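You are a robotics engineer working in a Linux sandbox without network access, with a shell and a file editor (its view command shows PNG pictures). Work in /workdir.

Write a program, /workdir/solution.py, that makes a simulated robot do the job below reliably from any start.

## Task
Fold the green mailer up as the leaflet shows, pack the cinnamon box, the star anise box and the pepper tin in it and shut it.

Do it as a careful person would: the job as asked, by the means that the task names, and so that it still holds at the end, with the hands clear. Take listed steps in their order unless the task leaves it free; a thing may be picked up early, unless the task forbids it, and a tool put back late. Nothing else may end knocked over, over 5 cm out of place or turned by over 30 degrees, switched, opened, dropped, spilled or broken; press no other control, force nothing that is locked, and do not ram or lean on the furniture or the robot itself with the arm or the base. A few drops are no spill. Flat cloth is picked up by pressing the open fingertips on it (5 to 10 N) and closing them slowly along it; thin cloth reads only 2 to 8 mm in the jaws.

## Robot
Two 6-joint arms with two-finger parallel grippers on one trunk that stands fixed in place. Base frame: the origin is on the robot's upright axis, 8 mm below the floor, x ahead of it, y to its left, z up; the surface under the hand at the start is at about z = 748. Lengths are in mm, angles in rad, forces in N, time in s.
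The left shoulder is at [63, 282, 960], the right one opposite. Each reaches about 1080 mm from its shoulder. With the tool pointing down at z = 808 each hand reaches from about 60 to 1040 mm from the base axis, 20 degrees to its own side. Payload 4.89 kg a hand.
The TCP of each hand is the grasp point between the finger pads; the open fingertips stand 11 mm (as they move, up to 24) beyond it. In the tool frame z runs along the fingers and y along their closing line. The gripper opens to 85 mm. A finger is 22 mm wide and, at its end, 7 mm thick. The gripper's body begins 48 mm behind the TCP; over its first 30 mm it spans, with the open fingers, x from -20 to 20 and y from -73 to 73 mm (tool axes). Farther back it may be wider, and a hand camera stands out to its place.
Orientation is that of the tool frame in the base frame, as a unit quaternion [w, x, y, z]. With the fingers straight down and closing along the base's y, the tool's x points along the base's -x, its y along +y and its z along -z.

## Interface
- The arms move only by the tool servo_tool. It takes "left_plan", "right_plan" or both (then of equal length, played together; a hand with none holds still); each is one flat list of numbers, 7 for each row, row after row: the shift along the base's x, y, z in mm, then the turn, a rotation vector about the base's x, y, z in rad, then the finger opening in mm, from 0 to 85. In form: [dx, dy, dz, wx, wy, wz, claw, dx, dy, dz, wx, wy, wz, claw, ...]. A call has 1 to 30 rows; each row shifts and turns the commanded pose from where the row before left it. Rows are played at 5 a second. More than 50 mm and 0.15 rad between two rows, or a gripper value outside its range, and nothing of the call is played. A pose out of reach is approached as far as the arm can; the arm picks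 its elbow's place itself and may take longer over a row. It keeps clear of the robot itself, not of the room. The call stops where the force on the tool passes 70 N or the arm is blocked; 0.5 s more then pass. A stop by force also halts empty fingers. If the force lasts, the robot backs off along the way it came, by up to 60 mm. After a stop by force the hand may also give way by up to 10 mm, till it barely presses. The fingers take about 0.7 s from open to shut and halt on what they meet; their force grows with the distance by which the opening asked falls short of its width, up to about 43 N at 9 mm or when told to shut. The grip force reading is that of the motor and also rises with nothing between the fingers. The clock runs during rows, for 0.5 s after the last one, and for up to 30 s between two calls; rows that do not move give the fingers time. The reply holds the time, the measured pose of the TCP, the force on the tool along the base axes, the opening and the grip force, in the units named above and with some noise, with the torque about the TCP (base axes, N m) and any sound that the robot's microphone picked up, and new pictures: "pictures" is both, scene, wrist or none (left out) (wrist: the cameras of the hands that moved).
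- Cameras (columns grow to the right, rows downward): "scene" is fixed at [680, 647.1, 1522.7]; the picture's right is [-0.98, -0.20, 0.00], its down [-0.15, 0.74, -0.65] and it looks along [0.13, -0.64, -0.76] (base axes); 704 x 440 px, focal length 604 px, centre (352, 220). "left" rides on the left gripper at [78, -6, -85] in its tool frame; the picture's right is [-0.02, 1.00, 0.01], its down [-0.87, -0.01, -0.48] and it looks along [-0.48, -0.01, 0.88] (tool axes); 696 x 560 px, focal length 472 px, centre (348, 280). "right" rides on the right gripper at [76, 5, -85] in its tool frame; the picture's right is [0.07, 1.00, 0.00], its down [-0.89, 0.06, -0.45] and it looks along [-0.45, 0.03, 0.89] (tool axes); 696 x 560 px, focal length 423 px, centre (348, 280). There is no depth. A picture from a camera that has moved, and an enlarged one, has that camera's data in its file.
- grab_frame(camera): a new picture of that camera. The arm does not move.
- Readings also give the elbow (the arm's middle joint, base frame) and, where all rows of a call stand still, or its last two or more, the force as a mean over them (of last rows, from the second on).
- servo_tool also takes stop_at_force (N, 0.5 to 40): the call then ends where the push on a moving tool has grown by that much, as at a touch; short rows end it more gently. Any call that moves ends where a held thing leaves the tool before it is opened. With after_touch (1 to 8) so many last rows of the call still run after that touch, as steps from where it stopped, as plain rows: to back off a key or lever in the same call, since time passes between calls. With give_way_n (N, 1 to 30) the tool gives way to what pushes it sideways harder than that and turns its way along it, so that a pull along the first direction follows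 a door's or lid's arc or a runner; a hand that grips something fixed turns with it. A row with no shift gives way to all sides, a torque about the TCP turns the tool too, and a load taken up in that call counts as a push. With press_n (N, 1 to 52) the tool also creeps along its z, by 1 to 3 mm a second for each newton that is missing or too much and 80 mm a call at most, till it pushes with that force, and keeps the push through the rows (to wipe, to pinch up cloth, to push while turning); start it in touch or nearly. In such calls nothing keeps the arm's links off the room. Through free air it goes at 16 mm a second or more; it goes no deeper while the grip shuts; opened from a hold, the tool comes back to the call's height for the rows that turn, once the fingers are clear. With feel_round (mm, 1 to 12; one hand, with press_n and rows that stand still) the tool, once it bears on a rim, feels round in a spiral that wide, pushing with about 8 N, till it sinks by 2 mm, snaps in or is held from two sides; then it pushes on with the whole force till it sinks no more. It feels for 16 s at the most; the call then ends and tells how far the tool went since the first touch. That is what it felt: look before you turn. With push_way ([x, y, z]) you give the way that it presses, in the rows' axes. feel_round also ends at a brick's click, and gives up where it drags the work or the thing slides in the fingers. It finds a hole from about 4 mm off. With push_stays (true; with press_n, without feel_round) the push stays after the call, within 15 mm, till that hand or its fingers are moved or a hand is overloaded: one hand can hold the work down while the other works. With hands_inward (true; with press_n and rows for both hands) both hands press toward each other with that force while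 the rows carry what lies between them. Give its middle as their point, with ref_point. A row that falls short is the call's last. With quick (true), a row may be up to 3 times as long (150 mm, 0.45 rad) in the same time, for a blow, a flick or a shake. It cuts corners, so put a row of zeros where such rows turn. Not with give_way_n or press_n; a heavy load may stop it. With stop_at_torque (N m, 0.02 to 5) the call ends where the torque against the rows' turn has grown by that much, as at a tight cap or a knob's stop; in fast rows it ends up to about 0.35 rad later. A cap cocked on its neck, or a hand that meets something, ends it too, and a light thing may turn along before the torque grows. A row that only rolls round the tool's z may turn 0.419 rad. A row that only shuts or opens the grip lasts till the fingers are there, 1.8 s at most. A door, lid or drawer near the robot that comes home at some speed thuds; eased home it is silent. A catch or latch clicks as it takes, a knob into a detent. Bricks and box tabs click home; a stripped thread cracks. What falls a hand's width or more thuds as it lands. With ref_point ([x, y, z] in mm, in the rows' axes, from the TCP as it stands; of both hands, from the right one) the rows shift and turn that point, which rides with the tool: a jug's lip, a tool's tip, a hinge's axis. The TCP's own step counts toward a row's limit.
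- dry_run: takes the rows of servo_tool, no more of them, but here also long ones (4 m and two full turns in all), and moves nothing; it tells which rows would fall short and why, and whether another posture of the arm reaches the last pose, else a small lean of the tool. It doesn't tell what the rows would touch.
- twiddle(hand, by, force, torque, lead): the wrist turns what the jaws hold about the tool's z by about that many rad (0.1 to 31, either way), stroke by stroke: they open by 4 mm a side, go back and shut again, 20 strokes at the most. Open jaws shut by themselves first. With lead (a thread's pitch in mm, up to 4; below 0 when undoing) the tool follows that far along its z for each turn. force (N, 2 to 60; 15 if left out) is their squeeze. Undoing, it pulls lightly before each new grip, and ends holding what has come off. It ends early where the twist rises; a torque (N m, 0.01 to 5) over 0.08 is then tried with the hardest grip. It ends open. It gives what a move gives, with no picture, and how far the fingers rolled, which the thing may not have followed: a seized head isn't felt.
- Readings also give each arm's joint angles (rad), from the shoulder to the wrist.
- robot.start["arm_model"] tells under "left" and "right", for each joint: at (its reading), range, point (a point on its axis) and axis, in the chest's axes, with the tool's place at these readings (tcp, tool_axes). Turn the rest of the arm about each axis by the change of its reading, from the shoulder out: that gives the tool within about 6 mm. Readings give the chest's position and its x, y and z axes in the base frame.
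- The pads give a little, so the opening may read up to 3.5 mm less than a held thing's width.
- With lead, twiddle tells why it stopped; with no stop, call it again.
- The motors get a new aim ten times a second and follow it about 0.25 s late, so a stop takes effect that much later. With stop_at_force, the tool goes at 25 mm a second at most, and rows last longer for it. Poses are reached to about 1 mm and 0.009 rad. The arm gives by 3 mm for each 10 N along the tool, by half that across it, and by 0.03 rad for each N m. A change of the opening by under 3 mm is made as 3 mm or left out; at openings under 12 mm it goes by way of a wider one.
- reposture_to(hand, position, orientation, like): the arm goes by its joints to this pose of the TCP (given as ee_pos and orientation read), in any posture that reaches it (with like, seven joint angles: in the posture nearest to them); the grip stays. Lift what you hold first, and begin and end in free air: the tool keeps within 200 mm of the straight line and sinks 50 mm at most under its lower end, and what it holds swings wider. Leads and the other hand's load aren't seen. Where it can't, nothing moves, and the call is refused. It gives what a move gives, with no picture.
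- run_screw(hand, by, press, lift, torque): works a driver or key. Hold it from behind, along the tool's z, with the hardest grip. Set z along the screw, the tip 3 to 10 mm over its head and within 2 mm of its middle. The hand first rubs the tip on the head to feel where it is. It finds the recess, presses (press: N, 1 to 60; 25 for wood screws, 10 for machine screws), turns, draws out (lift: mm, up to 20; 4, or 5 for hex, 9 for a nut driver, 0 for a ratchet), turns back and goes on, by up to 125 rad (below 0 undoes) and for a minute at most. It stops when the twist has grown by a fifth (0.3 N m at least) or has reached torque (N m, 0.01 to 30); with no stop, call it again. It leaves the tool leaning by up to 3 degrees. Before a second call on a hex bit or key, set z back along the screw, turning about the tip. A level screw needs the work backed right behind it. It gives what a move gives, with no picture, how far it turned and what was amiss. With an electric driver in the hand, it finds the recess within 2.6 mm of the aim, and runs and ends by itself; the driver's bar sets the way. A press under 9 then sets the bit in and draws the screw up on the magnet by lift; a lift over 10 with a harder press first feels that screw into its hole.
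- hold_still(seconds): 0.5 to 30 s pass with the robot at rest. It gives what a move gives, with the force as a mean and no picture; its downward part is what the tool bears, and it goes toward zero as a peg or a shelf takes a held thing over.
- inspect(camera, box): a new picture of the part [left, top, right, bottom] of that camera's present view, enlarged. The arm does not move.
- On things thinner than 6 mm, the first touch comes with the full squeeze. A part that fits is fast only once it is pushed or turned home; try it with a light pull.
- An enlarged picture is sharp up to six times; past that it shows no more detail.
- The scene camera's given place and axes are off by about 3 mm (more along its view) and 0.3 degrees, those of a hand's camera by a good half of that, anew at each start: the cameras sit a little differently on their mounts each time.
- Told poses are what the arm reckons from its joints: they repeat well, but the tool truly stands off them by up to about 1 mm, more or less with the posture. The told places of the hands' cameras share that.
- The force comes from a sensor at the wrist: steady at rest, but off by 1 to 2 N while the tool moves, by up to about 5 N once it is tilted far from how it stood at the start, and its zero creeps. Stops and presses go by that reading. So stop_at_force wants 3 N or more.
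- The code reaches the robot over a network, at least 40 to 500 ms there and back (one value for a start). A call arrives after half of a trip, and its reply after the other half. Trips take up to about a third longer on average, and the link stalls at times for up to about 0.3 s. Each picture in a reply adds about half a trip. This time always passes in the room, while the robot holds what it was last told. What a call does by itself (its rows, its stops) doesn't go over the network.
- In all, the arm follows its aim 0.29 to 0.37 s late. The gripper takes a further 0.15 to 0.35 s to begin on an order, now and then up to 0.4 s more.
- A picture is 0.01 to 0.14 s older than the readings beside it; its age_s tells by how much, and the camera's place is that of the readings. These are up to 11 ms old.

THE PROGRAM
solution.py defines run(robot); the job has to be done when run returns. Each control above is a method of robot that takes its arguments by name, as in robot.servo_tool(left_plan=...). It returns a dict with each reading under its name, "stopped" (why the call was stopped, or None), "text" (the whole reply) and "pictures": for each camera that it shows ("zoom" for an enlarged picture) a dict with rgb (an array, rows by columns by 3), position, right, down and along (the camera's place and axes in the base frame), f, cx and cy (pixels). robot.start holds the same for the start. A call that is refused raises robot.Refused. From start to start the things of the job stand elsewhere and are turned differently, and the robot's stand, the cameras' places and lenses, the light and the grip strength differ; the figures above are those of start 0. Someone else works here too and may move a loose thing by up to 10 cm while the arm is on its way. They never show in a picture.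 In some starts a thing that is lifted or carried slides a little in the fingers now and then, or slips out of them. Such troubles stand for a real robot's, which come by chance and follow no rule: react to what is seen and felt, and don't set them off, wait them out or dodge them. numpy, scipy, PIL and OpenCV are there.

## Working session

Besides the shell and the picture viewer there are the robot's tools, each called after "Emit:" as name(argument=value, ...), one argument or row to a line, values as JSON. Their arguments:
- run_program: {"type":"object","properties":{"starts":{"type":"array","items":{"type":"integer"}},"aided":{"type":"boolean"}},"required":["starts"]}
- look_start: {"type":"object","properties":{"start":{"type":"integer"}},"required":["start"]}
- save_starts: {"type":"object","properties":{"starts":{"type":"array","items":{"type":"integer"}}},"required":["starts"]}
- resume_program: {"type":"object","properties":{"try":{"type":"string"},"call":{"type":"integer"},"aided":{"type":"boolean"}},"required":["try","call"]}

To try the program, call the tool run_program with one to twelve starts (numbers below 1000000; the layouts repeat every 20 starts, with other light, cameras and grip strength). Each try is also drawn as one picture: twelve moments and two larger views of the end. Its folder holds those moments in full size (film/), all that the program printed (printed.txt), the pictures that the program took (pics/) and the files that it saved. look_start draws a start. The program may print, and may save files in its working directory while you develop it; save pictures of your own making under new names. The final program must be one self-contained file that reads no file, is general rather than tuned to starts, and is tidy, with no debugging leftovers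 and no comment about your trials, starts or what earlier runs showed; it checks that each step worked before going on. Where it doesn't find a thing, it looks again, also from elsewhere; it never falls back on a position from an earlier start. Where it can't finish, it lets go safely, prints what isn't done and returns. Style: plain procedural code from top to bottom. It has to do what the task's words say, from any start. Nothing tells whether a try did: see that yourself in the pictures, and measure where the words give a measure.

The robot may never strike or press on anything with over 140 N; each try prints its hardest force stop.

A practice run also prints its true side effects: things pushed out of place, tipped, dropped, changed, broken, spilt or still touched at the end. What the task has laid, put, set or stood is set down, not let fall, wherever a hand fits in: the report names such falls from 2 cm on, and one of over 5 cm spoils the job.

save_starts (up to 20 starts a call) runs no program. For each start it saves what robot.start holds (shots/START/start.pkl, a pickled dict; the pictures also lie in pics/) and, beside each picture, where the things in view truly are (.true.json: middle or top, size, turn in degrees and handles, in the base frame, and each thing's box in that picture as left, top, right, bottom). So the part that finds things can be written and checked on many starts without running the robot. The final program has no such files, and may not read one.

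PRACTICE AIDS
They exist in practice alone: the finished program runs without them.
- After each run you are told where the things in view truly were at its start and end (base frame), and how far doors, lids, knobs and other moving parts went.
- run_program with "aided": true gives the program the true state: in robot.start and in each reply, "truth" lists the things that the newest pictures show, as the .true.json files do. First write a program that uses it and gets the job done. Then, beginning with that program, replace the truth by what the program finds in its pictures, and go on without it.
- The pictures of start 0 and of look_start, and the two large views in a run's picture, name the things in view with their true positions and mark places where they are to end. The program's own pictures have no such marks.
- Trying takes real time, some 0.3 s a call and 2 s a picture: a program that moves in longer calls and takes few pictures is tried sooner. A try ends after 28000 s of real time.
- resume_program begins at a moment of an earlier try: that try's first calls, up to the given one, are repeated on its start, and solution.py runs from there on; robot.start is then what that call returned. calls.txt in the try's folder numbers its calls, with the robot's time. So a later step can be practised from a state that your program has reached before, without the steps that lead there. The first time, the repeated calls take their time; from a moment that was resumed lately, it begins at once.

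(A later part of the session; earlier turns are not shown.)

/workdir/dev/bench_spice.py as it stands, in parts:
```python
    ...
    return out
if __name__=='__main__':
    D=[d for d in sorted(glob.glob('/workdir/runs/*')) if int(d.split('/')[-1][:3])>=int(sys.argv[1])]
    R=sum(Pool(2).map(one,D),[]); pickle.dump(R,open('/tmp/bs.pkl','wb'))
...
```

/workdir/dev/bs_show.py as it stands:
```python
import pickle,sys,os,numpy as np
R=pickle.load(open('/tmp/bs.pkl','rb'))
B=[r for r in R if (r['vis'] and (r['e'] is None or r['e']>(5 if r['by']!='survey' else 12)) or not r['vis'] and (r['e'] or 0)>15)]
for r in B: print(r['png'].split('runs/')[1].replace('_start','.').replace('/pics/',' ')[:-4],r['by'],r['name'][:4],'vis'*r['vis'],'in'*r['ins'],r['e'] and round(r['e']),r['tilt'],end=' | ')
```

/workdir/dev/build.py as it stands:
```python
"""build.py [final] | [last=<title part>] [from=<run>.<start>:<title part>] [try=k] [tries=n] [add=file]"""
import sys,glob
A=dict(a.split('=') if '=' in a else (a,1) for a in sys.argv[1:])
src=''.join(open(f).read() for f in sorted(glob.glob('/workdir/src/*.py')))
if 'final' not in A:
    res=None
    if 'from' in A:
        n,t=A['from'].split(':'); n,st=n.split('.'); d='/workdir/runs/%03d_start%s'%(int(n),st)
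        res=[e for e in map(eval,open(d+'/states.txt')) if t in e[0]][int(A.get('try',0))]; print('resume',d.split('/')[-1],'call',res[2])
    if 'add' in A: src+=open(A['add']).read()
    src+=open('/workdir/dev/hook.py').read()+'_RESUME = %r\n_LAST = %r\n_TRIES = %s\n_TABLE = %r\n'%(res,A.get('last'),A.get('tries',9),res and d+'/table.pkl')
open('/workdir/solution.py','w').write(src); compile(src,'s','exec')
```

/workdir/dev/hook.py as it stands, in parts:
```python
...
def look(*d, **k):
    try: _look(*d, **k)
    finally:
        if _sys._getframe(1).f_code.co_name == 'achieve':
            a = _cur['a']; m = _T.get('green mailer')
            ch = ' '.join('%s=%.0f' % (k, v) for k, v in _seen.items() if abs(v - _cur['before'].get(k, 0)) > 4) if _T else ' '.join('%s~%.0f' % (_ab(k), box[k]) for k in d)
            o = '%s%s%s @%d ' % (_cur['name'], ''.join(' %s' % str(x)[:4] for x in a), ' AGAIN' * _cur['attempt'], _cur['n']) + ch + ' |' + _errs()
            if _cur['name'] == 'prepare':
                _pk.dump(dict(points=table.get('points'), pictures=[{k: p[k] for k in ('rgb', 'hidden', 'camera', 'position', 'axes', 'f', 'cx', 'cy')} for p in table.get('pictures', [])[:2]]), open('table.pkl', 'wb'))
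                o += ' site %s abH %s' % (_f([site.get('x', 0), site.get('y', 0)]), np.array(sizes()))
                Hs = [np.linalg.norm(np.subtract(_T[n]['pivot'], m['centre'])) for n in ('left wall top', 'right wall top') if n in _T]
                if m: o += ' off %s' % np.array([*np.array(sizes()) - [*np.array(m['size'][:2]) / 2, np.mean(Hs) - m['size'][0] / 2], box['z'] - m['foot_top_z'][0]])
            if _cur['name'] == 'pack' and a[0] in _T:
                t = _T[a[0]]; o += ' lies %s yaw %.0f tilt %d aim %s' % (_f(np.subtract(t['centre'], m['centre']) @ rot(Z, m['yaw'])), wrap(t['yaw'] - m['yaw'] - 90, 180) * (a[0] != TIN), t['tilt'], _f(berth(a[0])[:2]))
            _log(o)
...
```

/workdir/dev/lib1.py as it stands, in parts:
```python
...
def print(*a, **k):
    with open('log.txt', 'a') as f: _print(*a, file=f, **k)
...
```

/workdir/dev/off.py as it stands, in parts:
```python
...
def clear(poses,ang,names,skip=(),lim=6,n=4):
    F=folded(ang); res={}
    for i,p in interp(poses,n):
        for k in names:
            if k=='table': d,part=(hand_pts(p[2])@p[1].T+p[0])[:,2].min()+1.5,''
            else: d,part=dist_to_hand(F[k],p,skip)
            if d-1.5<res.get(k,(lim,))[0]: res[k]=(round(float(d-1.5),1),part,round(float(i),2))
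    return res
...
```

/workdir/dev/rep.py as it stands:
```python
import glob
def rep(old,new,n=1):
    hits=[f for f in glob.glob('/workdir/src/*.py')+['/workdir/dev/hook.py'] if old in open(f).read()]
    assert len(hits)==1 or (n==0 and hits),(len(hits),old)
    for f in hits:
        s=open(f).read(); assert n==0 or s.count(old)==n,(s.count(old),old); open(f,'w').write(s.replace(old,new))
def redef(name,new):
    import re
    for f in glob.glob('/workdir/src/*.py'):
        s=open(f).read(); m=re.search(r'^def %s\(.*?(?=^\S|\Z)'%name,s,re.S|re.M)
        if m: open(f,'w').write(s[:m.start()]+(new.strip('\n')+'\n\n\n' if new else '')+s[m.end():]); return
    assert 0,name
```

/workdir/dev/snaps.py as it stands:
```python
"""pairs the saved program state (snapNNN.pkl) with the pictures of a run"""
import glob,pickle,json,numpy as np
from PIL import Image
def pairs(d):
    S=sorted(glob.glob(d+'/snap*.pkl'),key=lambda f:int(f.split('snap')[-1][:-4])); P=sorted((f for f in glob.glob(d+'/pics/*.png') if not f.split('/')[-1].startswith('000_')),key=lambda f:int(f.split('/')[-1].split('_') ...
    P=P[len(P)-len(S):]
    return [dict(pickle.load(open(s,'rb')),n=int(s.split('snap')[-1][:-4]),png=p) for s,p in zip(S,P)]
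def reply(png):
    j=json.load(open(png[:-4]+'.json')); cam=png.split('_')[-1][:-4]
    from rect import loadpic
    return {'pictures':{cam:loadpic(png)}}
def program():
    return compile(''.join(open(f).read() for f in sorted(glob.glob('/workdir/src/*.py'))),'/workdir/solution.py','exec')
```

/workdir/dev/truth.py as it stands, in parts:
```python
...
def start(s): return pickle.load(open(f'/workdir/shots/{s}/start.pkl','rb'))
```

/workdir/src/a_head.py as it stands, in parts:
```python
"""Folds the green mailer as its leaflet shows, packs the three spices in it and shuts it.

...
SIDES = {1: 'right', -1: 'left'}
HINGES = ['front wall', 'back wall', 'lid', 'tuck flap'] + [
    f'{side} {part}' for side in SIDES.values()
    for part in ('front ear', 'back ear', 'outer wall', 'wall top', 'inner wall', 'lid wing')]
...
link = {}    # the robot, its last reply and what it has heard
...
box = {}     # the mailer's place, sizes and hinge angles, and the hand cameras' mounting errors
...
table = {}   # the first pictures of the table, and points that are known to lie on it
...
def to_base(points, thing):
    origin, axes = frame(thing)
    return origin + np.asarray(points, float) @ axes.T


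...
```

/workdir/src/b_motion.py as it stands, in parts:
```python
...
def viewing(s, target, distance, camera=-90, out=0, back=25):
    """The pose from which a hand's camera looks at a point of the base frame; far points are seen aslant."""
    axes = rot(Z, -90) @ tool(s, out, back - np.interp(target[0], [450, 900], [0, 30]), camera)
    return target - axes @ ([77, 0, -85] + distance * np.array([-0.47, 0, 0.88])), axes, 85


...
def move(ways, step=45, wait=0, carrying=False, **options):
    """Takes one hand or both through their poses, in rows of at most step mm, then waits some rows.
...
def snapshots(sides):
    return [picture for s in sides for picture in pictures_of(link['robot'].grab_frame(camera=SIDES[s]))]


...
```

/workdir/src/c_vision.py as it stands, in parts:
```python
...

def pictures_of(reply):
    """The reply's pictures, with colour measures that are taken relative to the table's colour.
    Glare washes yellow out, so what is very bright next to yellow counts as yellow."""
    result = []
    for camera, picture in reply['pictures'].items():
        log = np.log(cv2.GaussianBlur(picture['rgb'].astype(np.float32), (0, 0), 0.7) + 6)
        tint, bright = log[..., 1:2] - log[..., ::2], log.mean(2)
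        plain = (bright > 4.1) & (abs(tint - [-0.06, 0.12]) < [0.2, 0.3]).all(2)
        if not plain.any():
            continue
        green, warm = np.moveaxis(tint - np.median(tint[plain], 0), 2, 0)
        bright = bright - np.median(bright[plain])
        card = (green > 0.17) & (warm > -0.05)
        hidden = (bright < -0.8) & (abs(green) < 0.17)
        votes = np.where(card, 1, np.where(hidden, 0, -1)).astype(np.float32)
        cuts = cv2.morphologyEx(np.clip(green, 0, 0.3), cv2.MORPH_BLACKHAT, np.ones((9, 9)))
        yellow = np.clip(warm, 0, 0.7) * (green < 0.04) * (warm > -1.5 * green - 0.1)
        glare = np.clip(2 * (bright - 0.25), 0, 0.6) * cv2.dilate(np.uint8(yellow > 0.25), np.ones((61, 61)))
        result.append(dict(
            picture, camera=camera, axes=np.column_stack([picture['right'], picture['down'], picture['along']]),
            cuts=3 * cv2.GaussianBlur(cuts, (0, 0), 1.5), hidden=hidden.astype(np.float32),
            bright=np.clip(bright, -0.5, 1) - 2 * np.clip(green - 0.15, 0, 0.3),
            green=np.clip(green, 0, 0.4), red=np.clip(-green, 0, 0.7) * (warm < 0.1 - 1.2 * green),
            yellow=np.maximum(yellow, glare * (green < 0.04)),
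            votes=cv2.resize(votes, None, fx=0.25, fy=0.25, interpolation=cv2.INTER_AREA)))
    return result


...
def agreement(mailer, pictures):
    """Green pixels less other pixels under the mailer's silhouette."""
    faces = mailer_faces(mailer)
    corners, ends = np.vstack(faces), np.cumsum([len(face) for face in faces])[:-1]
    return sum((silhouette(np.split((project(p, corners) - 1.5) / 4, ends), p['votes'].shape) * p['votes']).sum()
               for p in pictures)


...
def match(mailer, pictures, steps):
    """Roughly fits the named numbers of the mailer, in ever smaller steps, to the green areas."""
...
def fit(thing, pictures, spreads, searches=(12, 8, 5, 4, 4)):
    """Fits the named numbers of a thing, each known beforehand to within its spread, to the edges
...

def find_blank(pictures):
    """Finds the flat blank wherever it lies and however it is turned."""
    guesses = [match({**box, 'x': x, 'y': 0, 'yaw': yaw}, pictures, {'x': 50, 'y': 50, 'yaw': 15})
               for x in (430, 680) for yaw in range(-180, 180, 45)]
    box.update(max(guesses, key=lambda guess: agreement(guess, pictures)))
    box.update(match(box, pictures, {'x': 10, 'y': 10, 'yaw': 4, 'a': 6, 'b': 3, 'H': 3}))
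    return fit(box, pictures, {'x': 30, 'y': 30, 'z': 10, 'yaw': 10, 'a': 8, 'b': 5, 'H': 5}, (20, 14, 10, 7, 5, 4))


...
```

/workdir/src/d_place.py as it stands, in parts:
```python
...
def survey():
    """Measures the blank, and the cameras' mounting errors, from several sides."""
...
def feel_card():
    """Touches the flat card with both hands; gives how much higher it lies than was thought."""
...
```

View /workdir/dev/v.png

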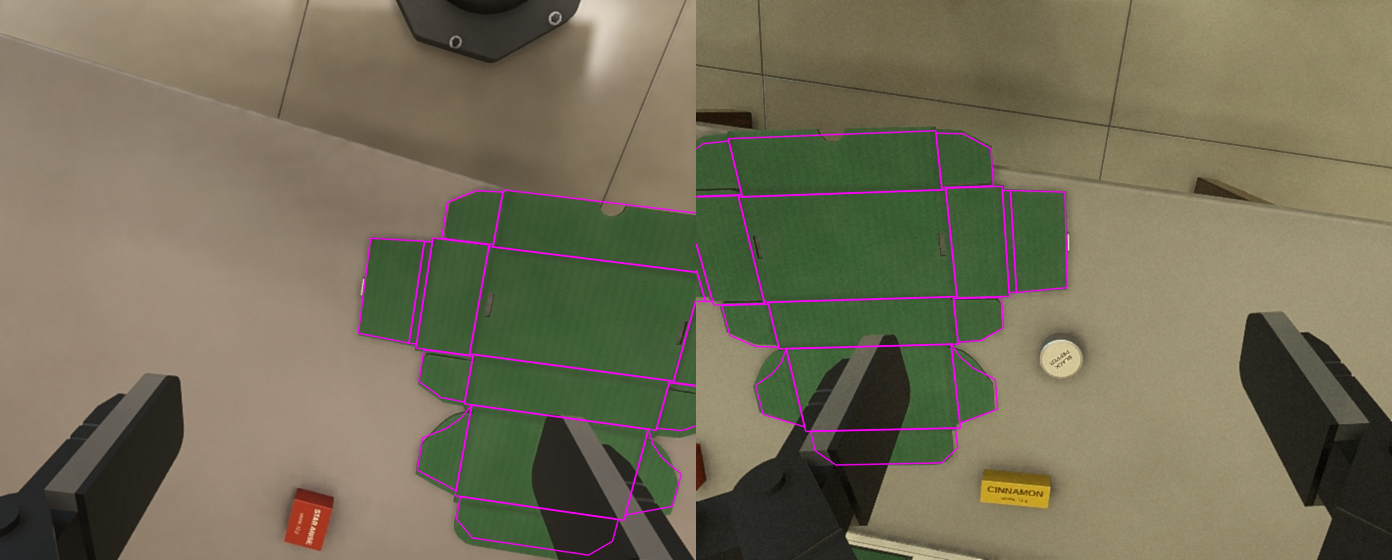

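```bash
cd /workdir && cat > /tmp/e.py <<'EOF'
import sys; sys.path.insert(0,'dev')
from rep import rep, redef
rep("""FINGERTIPS = np.array""", """MOUNTING = {(side, k): spread for side in SIDES.values() for k, spread in enumerate([2, 2, 3, 0.2, 0.2, 0.2])}
BLANK = {'x': 30, 'y': 30, 'yaw': 10, 'a': 8, 'b': 5, 'H': 5, **MOUNTING}
FINGERTIPS = np.array""")
redef('find_blank', '''def find_blank(pictures):
    """Finds the flat blank wherever it lies and however it is turned; gives how well it fits."""
    box.update(dict.fromkeys([*HINGES, *MOUNTING], 0.0), z=742, a=88, b=53, H=57,
               thickness=3, colour='green', faces=mailer_faces)
    guesses = [match({**box, 'x': x, 'y': 0, 'yaw': yaw}, pictures, {'x': 50, 'y': 50, 'yaw': 15})
               for x in (430, 680) for yaw in range(-180, 180, 45)]
    box.update(max(guesses, key=lambda guess: agreement(guess, pictures)))
    box.update(match(box, pictures, {'x': 10, 'y': 10, 'yaw': 4, 'a': 6, 'b': 3, 'H': 3}))
    return fit(box, pictures, {**BLANK, 'z': 10}, (20, 14, 10, 7, 5, 4))
''')
redef('survey', '''def survey():
    """Measures the blank, and the cameras' mounting errors, from several sides."""
    pictures = pictures_of(link['reply'])
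    for elsewhere, distance in ((480, 460), (650, 500), (560, 430), (420, 480)):
        middle = to_base(35 * Y, box) if find_blank(pictures) > 0.4 else np.array([elsewhere, 0, 742])
        middle = np.clip(middle, [430, -120, 725], [760, 120, 760])
        move({s: viewing(s, middle - s * 200 * Y, distance) for s in SIDES}, wait=2)
        pictures = snapshots(SIDES)
        if find_blank(pictures) < 0.5:
            continue
        for camera in (-20, 40):
            move({s: viewing(s, middle - s * 20 * Y, 420, camera, 8, -camera / 3) for s in SIDES}, wait=2)
            pictures += snapshots(SIDES)
        if fit(box, pictures, {**BLANK, 'z': 10}) > 0.65:
            box['z'] += feel_card()
            fit(box, pictures, BLANK)
            table['pictures'] = pictures
            return
    raise RuntimeError('the mailer was not found')
''')
EOF
python3 /tmp/e.py; cat > dev/bench_blank.py <<'EOF'
import sys; sys.path.insert(0,'/workdir/dev')
from snaps import *
from multiprocessing import Pool
def one(d):
    G={}; exec(program(),G); box=G['box']
    try: P=[p for p in pairs(d)]
    except Exception: return
    S=[p for p in P if p.get('by')=='survey'][:6]; L=[p for p in P if p.get('by')=='look']
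    if len(S)<6 or not L or 'green mailer' not in S[-1]['T']: return
    s0=G['find_blank']([G['pictures_of'](reply(f))[0] for f in glob.glob(d+'/pics/000_*.png')])
    Q=[G['pictures_of'](reply(p['png']))[0] for p in S]; s1=G['find_blank'](Q[:2]); s2=G['fit'](box,Q,{**G['BLANK'],'z':10}); dz=box['z']-L[0]['box']['z']; box['z']=L[0]['box']['z']; G['fit'](box,Q,G['BLANK'])
    T=S[-1]['T']; m=T['green mailer']; Hs=np.mean([np.linalg.norm(np.subtract(T[n]['pivot'],m['centre'])) for n in ('left wall top','right wall top') if n in T])-m['size'][0]/2
    tr=np.array([m['size'][0]/2,m['size'][1]/2,Hs])
    return [s0,s1,s2,dz,box['x']-m['centre'][0],box['y']-m['centre'][1],*(np.array(G['sizes']())-tr),*(np.array([L[0]['box'][k] for k in 'abH'])-tr)]
if __name__=='__main__':
    R=np.array([r for r in Pool(2).map(one,[d for d in sorted(glob.glob('/workdir/runs/*')) if int(d.split('/')[-1][:3])>=44]) if r])
    np.set_printoptions(precision=2,suppress=True,linewidth=150); print(len(R),'s0 s1 s2 dz dx dy a b H | old a b H'); print(np.nanpercentile(R,[0,10,50,90,100],axis=0))
EOF
python3 dev/bench_blank.py
```

```text
26 s0 s1 s2 dz dx dy a b H | old a b H
[[ 0.59  0.84  0.87 -0.61 -1.   -0.65  0.15 -0.09 -1.3   0.15 -0.09 -1.3 ]
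 [ 0.81  0.86  0.88 -0.4  -0.29 -0.46  0.28 -0.   -0.84  0.28 -0.   -0.85]
 [ 0.88  0.87  0.88  0.11  0.09  0.06  0.52  0.15 -0.52  0.53  0.15 -0.52]
 [ 0.91  0.9   0.89  1.1   0.71  0.93  0.99  0.45 -0.27  0.99  0.45 -0.27]
 [ 0.94  0.92  0.9   1.75  0.86  1.29  1.15  0.56 -0.11  1.15  0.56 -0.11]]
```

Emit:
save_starts(
  starts=[2000,2001,2002,2003,2004,2005,2006,2007,2008,2009,2010,2011,2012,2013,2014,2015,2016,2017,2018,2019],
)

```text
shots/2000: start.pkl, pics/000_scene.true.json, pics/000_right.true.json, pics/000_left.true.json
shots/2001: start.pkl, pics/000_scene.true.json, pics/000_right.true.json, pics/000_left.true.json
shots/2002: start.pkl, pics/000_scene.true.json, pics/000_right.true.json, pics/000_left.true.json
shots/2003: start.pkl, pics/000_scene.true.json, pics/000_right.true.json, pics/000_left.true.json
shots/2004: start.pkl, pics/000_scene.true.json, pics/000_right.true.json, pics/000_left.true.json
shots/2005: start.pkl, pics/000_scene.true.json, pics/000_right.true.json, pics/000_left.true.json
shots/2006: start.pkl, pics/000_scene.true.json, pics/000_right.true.json, pics/000_left.true.json
shots/2007: start.pkl, pics/000_scene.true.json, pics/000_right.true.json, pics/000_left.true.json
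shots/2008: start.pkl, pics/000_scene.true.json, pics/000_right.true.json, pics/000_left.true.json
shots/2009: start.pkl, pics/000_scene.true.json, pics/000_right.true.json, pics/000_left.true.json
shots/2010: start.pkl, pics/000_scene.true.json, pics/000_right.true.json, pics/000_left.true.json
shots/2011: start.pkl, pics/000_scene.true.json, pics/000_right.true.json, pics/000_left.true.json
shots/2012: start.pkl, pics/000_scene.true.json, pics/000_right.true.json, pics/000_left.true.json
shots/2013: start.pkl, pics/000_scene.true.json, pics/000_right.true.json, pics/000_left.true.json
shots/2014: start.pkl, pics/000_scene.true.json, pics/000_right.true.json, pics/000_left.true.json
shots/2015: start.pkl, pics/000_scene.true.json, pics/000_right.true.json, pics/000_left.true.json
shots/2016: start.pkl, pics/000_scene.true.json, pics/000_right.true.json, pics/000_left.true.json
shots/2017: start.pkl, pics/000_scene.true.json, pics/000_right.true.json, pics/000_left.true.json
shots/2018: start.pkl, pics/000_scene.true.json, pics/000_right.true.json, pics/000_left.true.json
shots/2019: start.pkl, pics/000_scene.true.json, pics/000_right.true.json, pics/000_left.true.json
```

```bash
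cd /workdir && ls shots | wc -l; ls shots/2000 shots/2000/pics; head -c 600 shots/2000/pics/000_left.true.json
```

```text
47
shots/2000:
pics
start.pkl

shots/2000/pics:
000_left.json
000_left.png
000_left.true.json
000_right.json
000_right.png
000_right.true.json
000_scene.json
000_scene.png
000_scene.true.json
{"time_s": 0.0, "things": [{"name": "green mailer", "centre": [637.0, 8.0, 749.0], "size": [188.0, 105.0, 3.0], "yaw": -93.0, "tilt": 0, "foot_top_z": [748.0, 751.0], "box": [0, 137, 113, 260]}, {"name": "cinnamon box", "centre": [925.0, 139.0, 757.0], "size": [75.0, 30.0, 19.0], "yaw": 80.0, "tilt": 0, "foot_top_z": [748.0, 766.0], "box": [175, 437, 224, 473]}, {"name": "green mailer inside", "top": [641.0, 8.0, 751.0], "size": [144.0, 78.0], "yaw": -93.0}, {"name": "star anise box", "centre": [873.0, -231.0, 757.0], "size": [51.0, 39.0, 19.0], "yaw": -9.0, "tilt": 0, "foot_top_z": [748.0, 76
```

```bash
cd /workdir && cat > dev/bench_start.py <<'EOF'
import sys; sys.path.insert(0,'/workdir/dev')
from snaps import *
from multiprocessing import Pool
def one(d):
    G={}; exec(program(),G); box=G['box']; st=pickle.load(open(d+'/start.pkl','rb'))
    T={t['name']:t for f in glob.glob(d+'/pics/*.true.json') for t in json.load(open(f))['things']}
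    P=G['pictures_of'](st); s=G['find_blank'](P); m=T.get('green mailer')
    e=np.hypot(box['x']-m['centre'][0],box['y']-m['centre'][1]) if m else -1
    o=''
    if m: box['z']=m['foot_top_z'][0]
    for q in P:
        if q['camera']=='scene': continue
        for name in G['LOOKS']:
            t=T.get(name); vis=False; G['spices'].clear()
            if t:
                uv=G['project'](q,np.array(t['centre'])+[[0,0,8],[40,0,8],[-40,0,8],[0,40,8],[0,-40,8]]); vis=G['sample'](q['hidden'],uv[None],1.0).max()<.5
            r=G['find_spice'](name,[q]); err=r and (np.hypot(*(G['place_of'](name)-t['centre'])[:2]) if t else 999)
            o+=' MISS %s %s'%(q['camera'],name[:4]) if vis and not r else ' FALSE %s %s %d'%(q['camera'],name[:4],err) if err>12 else '+'*r
    return '%s %.2f e%.0f%s'%(d.split('/')[-1],s,e,o)
if __name__=='__main__': print(' | '.join(Pool(2).map(one,sorted(glob.glob('/workdir/shots/*')))))
EOF
python3 dev/bench_start.py
```

```text
multiprocessing.pool.RemoteTraceback: 
"""
Traceback (most recent call last):
  File "/workdir/dev/bench_start.py", line 18, in one
    o+=' MISS %s %s'%(q['camera'],name[:4]) if vis and not r else ' FALSE %s %s %d'%(q['camera'],name[:4],err) if err>12 else '+'*r
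                                                                                                                              ~~~^~
TypeError: can't multiply sequence by non-int of type 'numpy.bool'
"""

The above exception was the direct cause of the following exception:

Traceback (most recent call last):
  File "/workdir/dev/bench_start.py", line 20, in <module>
    if __name__=='__main__': print(' | '.join(Pool(2).map(one,sorted(glob.glob('/workdir/shots/*')))))
                                              ~~~~~~~~~~~^^^^^^^^^^^^^^^^^^^^^^^^^^^^^^^^^^^^^^^^^^^
TypeError: can't multiply sequence by non-int of type 'numpy.bool'
```

```bash
cd /workdir && sed -i "s/'+'\*r/'+'*int(r)/" dev/bench_start.py && python3 dev/bench_start.py
```

```text
0 0.87 e3+++ | 1 0.81 e3+++ | 10 0.91 e4++++ | 1001 0.86 e3+++ | 1005 0.84 e4+ | 11 0.78 e5+ | 12 0.86 e6++ | 13 0.90 e6++ | 14 0.88 e3++++ | 15 0.86 e3 | 16 0.88 e2 | 17 0.86 e6+++ | 18 0.83 e4+ | 19 0.85 e1++ | 2 0.87 e7+++ | 20 0.88 e1+++ | 2000 0.87 e2+++ | 2001 0.90 e1+++ | 2002 0.87 e3+++ | 2003 0.83 e4+ | 2004 0.88 e5++ | 2005 0.85 e4 | 2006 0.84 e3+++ | 2007 0.76 e4 | 2008 0.89 e2+++ | 2009 0.87 e2++++ | 2010 0.92 e6+++ | 2011 0.86 e4 | 2012 0.91 e3+++ | 2013 0.88 e1+++ | 2014 0.88 e4+++ | 2015 0.86 e3++ | 2016 0.86 e2+ | 2017 0.89 e4+++ | 2018 0.88 e4 | 2019 0.85 e2+++ | 21 0.88 e5++ | 26 0.90 e4++++ | 3 0.84 e2+ | 30 0.92 e2+++ | 37 0.90 e3++++ | 4 0.89 e3++ | 5 0.81 e3+ | 6 0.92 e3 FALSE right cinn 662++ | 7 0.59 e4 | 8 0.94 e1+++ | 9 0.86 e4++++
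```

```bash
cd /workdir && cat > /tmp/t.py <<'EOF'
import sys; sys.path.insert(0,'/workdir/dev')
from snaps import *
import cv2
G={}; exec(program(),G); box=G['box']; P=G['pictures_of'](pickle.load(open('shots/6/start.pkl','rb'))); G['find_blank'](P); box['z']=742
q=[q for q in P if q['camera']=='right'][0]; print(G['find_spice'](G['CINNAMON'],[q])); S=G['spices'][G['CINNAMON']]; print({k:round(float(S[k])) for k in 'x y length width'.split()})
im=q['rgb'].copy(); cv2.polylines(im,[np.int32(G['project'](q,f)*16) for f in G['carton_faces'](S)],True,(255,0,255),1,cv2.LINE_AA,4)
Image.fromarray(cv2.resize(np.hstack([im,np.uint8(np.dstack([q['yellow']*360]*3))]),None,fx=.6,fy=.6,interpolation=cv2.INTER_AREA)).save('dev/v.png')
EOF
python3 /tmp/t.py
```

```text
True
{'x': 629, 'y': -366, 'length': 75, 'width': 33}
```

View /workdir/dev/v.png

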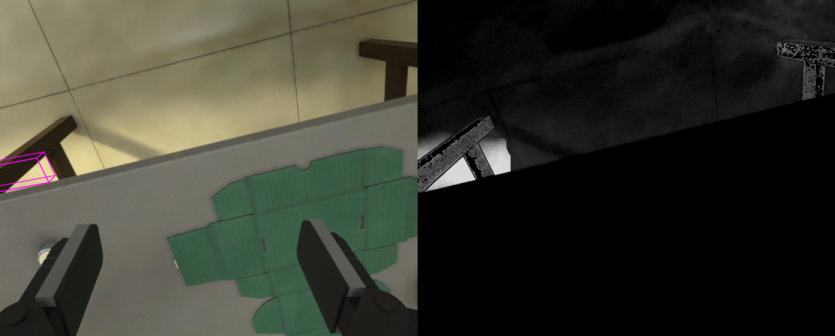

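```bash
cd /workdir && cat > /tmp/e.py <<'EOF'
import sys; sys.path.insert(0,'dev')
from rep import rep, redef
rep("""        glare = np.clip(2 * (bright - 0.25), 0, 0.6) * cv2.dilate(np.uint8(yellow > 0.25), np.ones((61, 61)))
""", """        vivid = cv2.erode(np.uint8((yellow > 0.42) & (bright > -0.6)), np.ones((3, 3)))
        glare = np.clip(2 * (bright - 0.25), 0, 0.6) * cv2.dilate(vivid, np.ones((121, 121)))
""")
EOF
python3 /tmp/e.py; python3 dev/bench_start.py | tr '|' '\n' | grep "FALSE\|MISS"; python3 dev/bench_spice.py 44 | tail -3; python3 dev/bs_show.py | tr '|' '\n' | grep cinn | grep -v "053.114\|054.114\|pick" | tr '\n' '|'; python3 dev/build.py final; cp solution.py dev/final_v2.py
```

```text
cinn out 259 missed 5 >3: 18 >6: 0 >30: 0 med 1.1
cinn in 29 missed 2 >3: 17 >6: 7 >30: 0 med 3.3
   out of view: 370 false 0
 045.3 006_right survey cinn vis  None 0 | 045.37 040_left seek cinn vis  6 0 | 047.8 011_left survey cinn vis  None 0 | 048.100 056_left seek cinn vis  None 0 | 050.115 009_right survey cinn vis  None 0 | 050.124 052_left seek cinn vis  5 0 | 055.118 476_left look_for cinn vis in 5 0 | 055.118 493_left look_for cinn vis in None 0 | 055.118 497_left look_for cinn vis in None 0 |
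```

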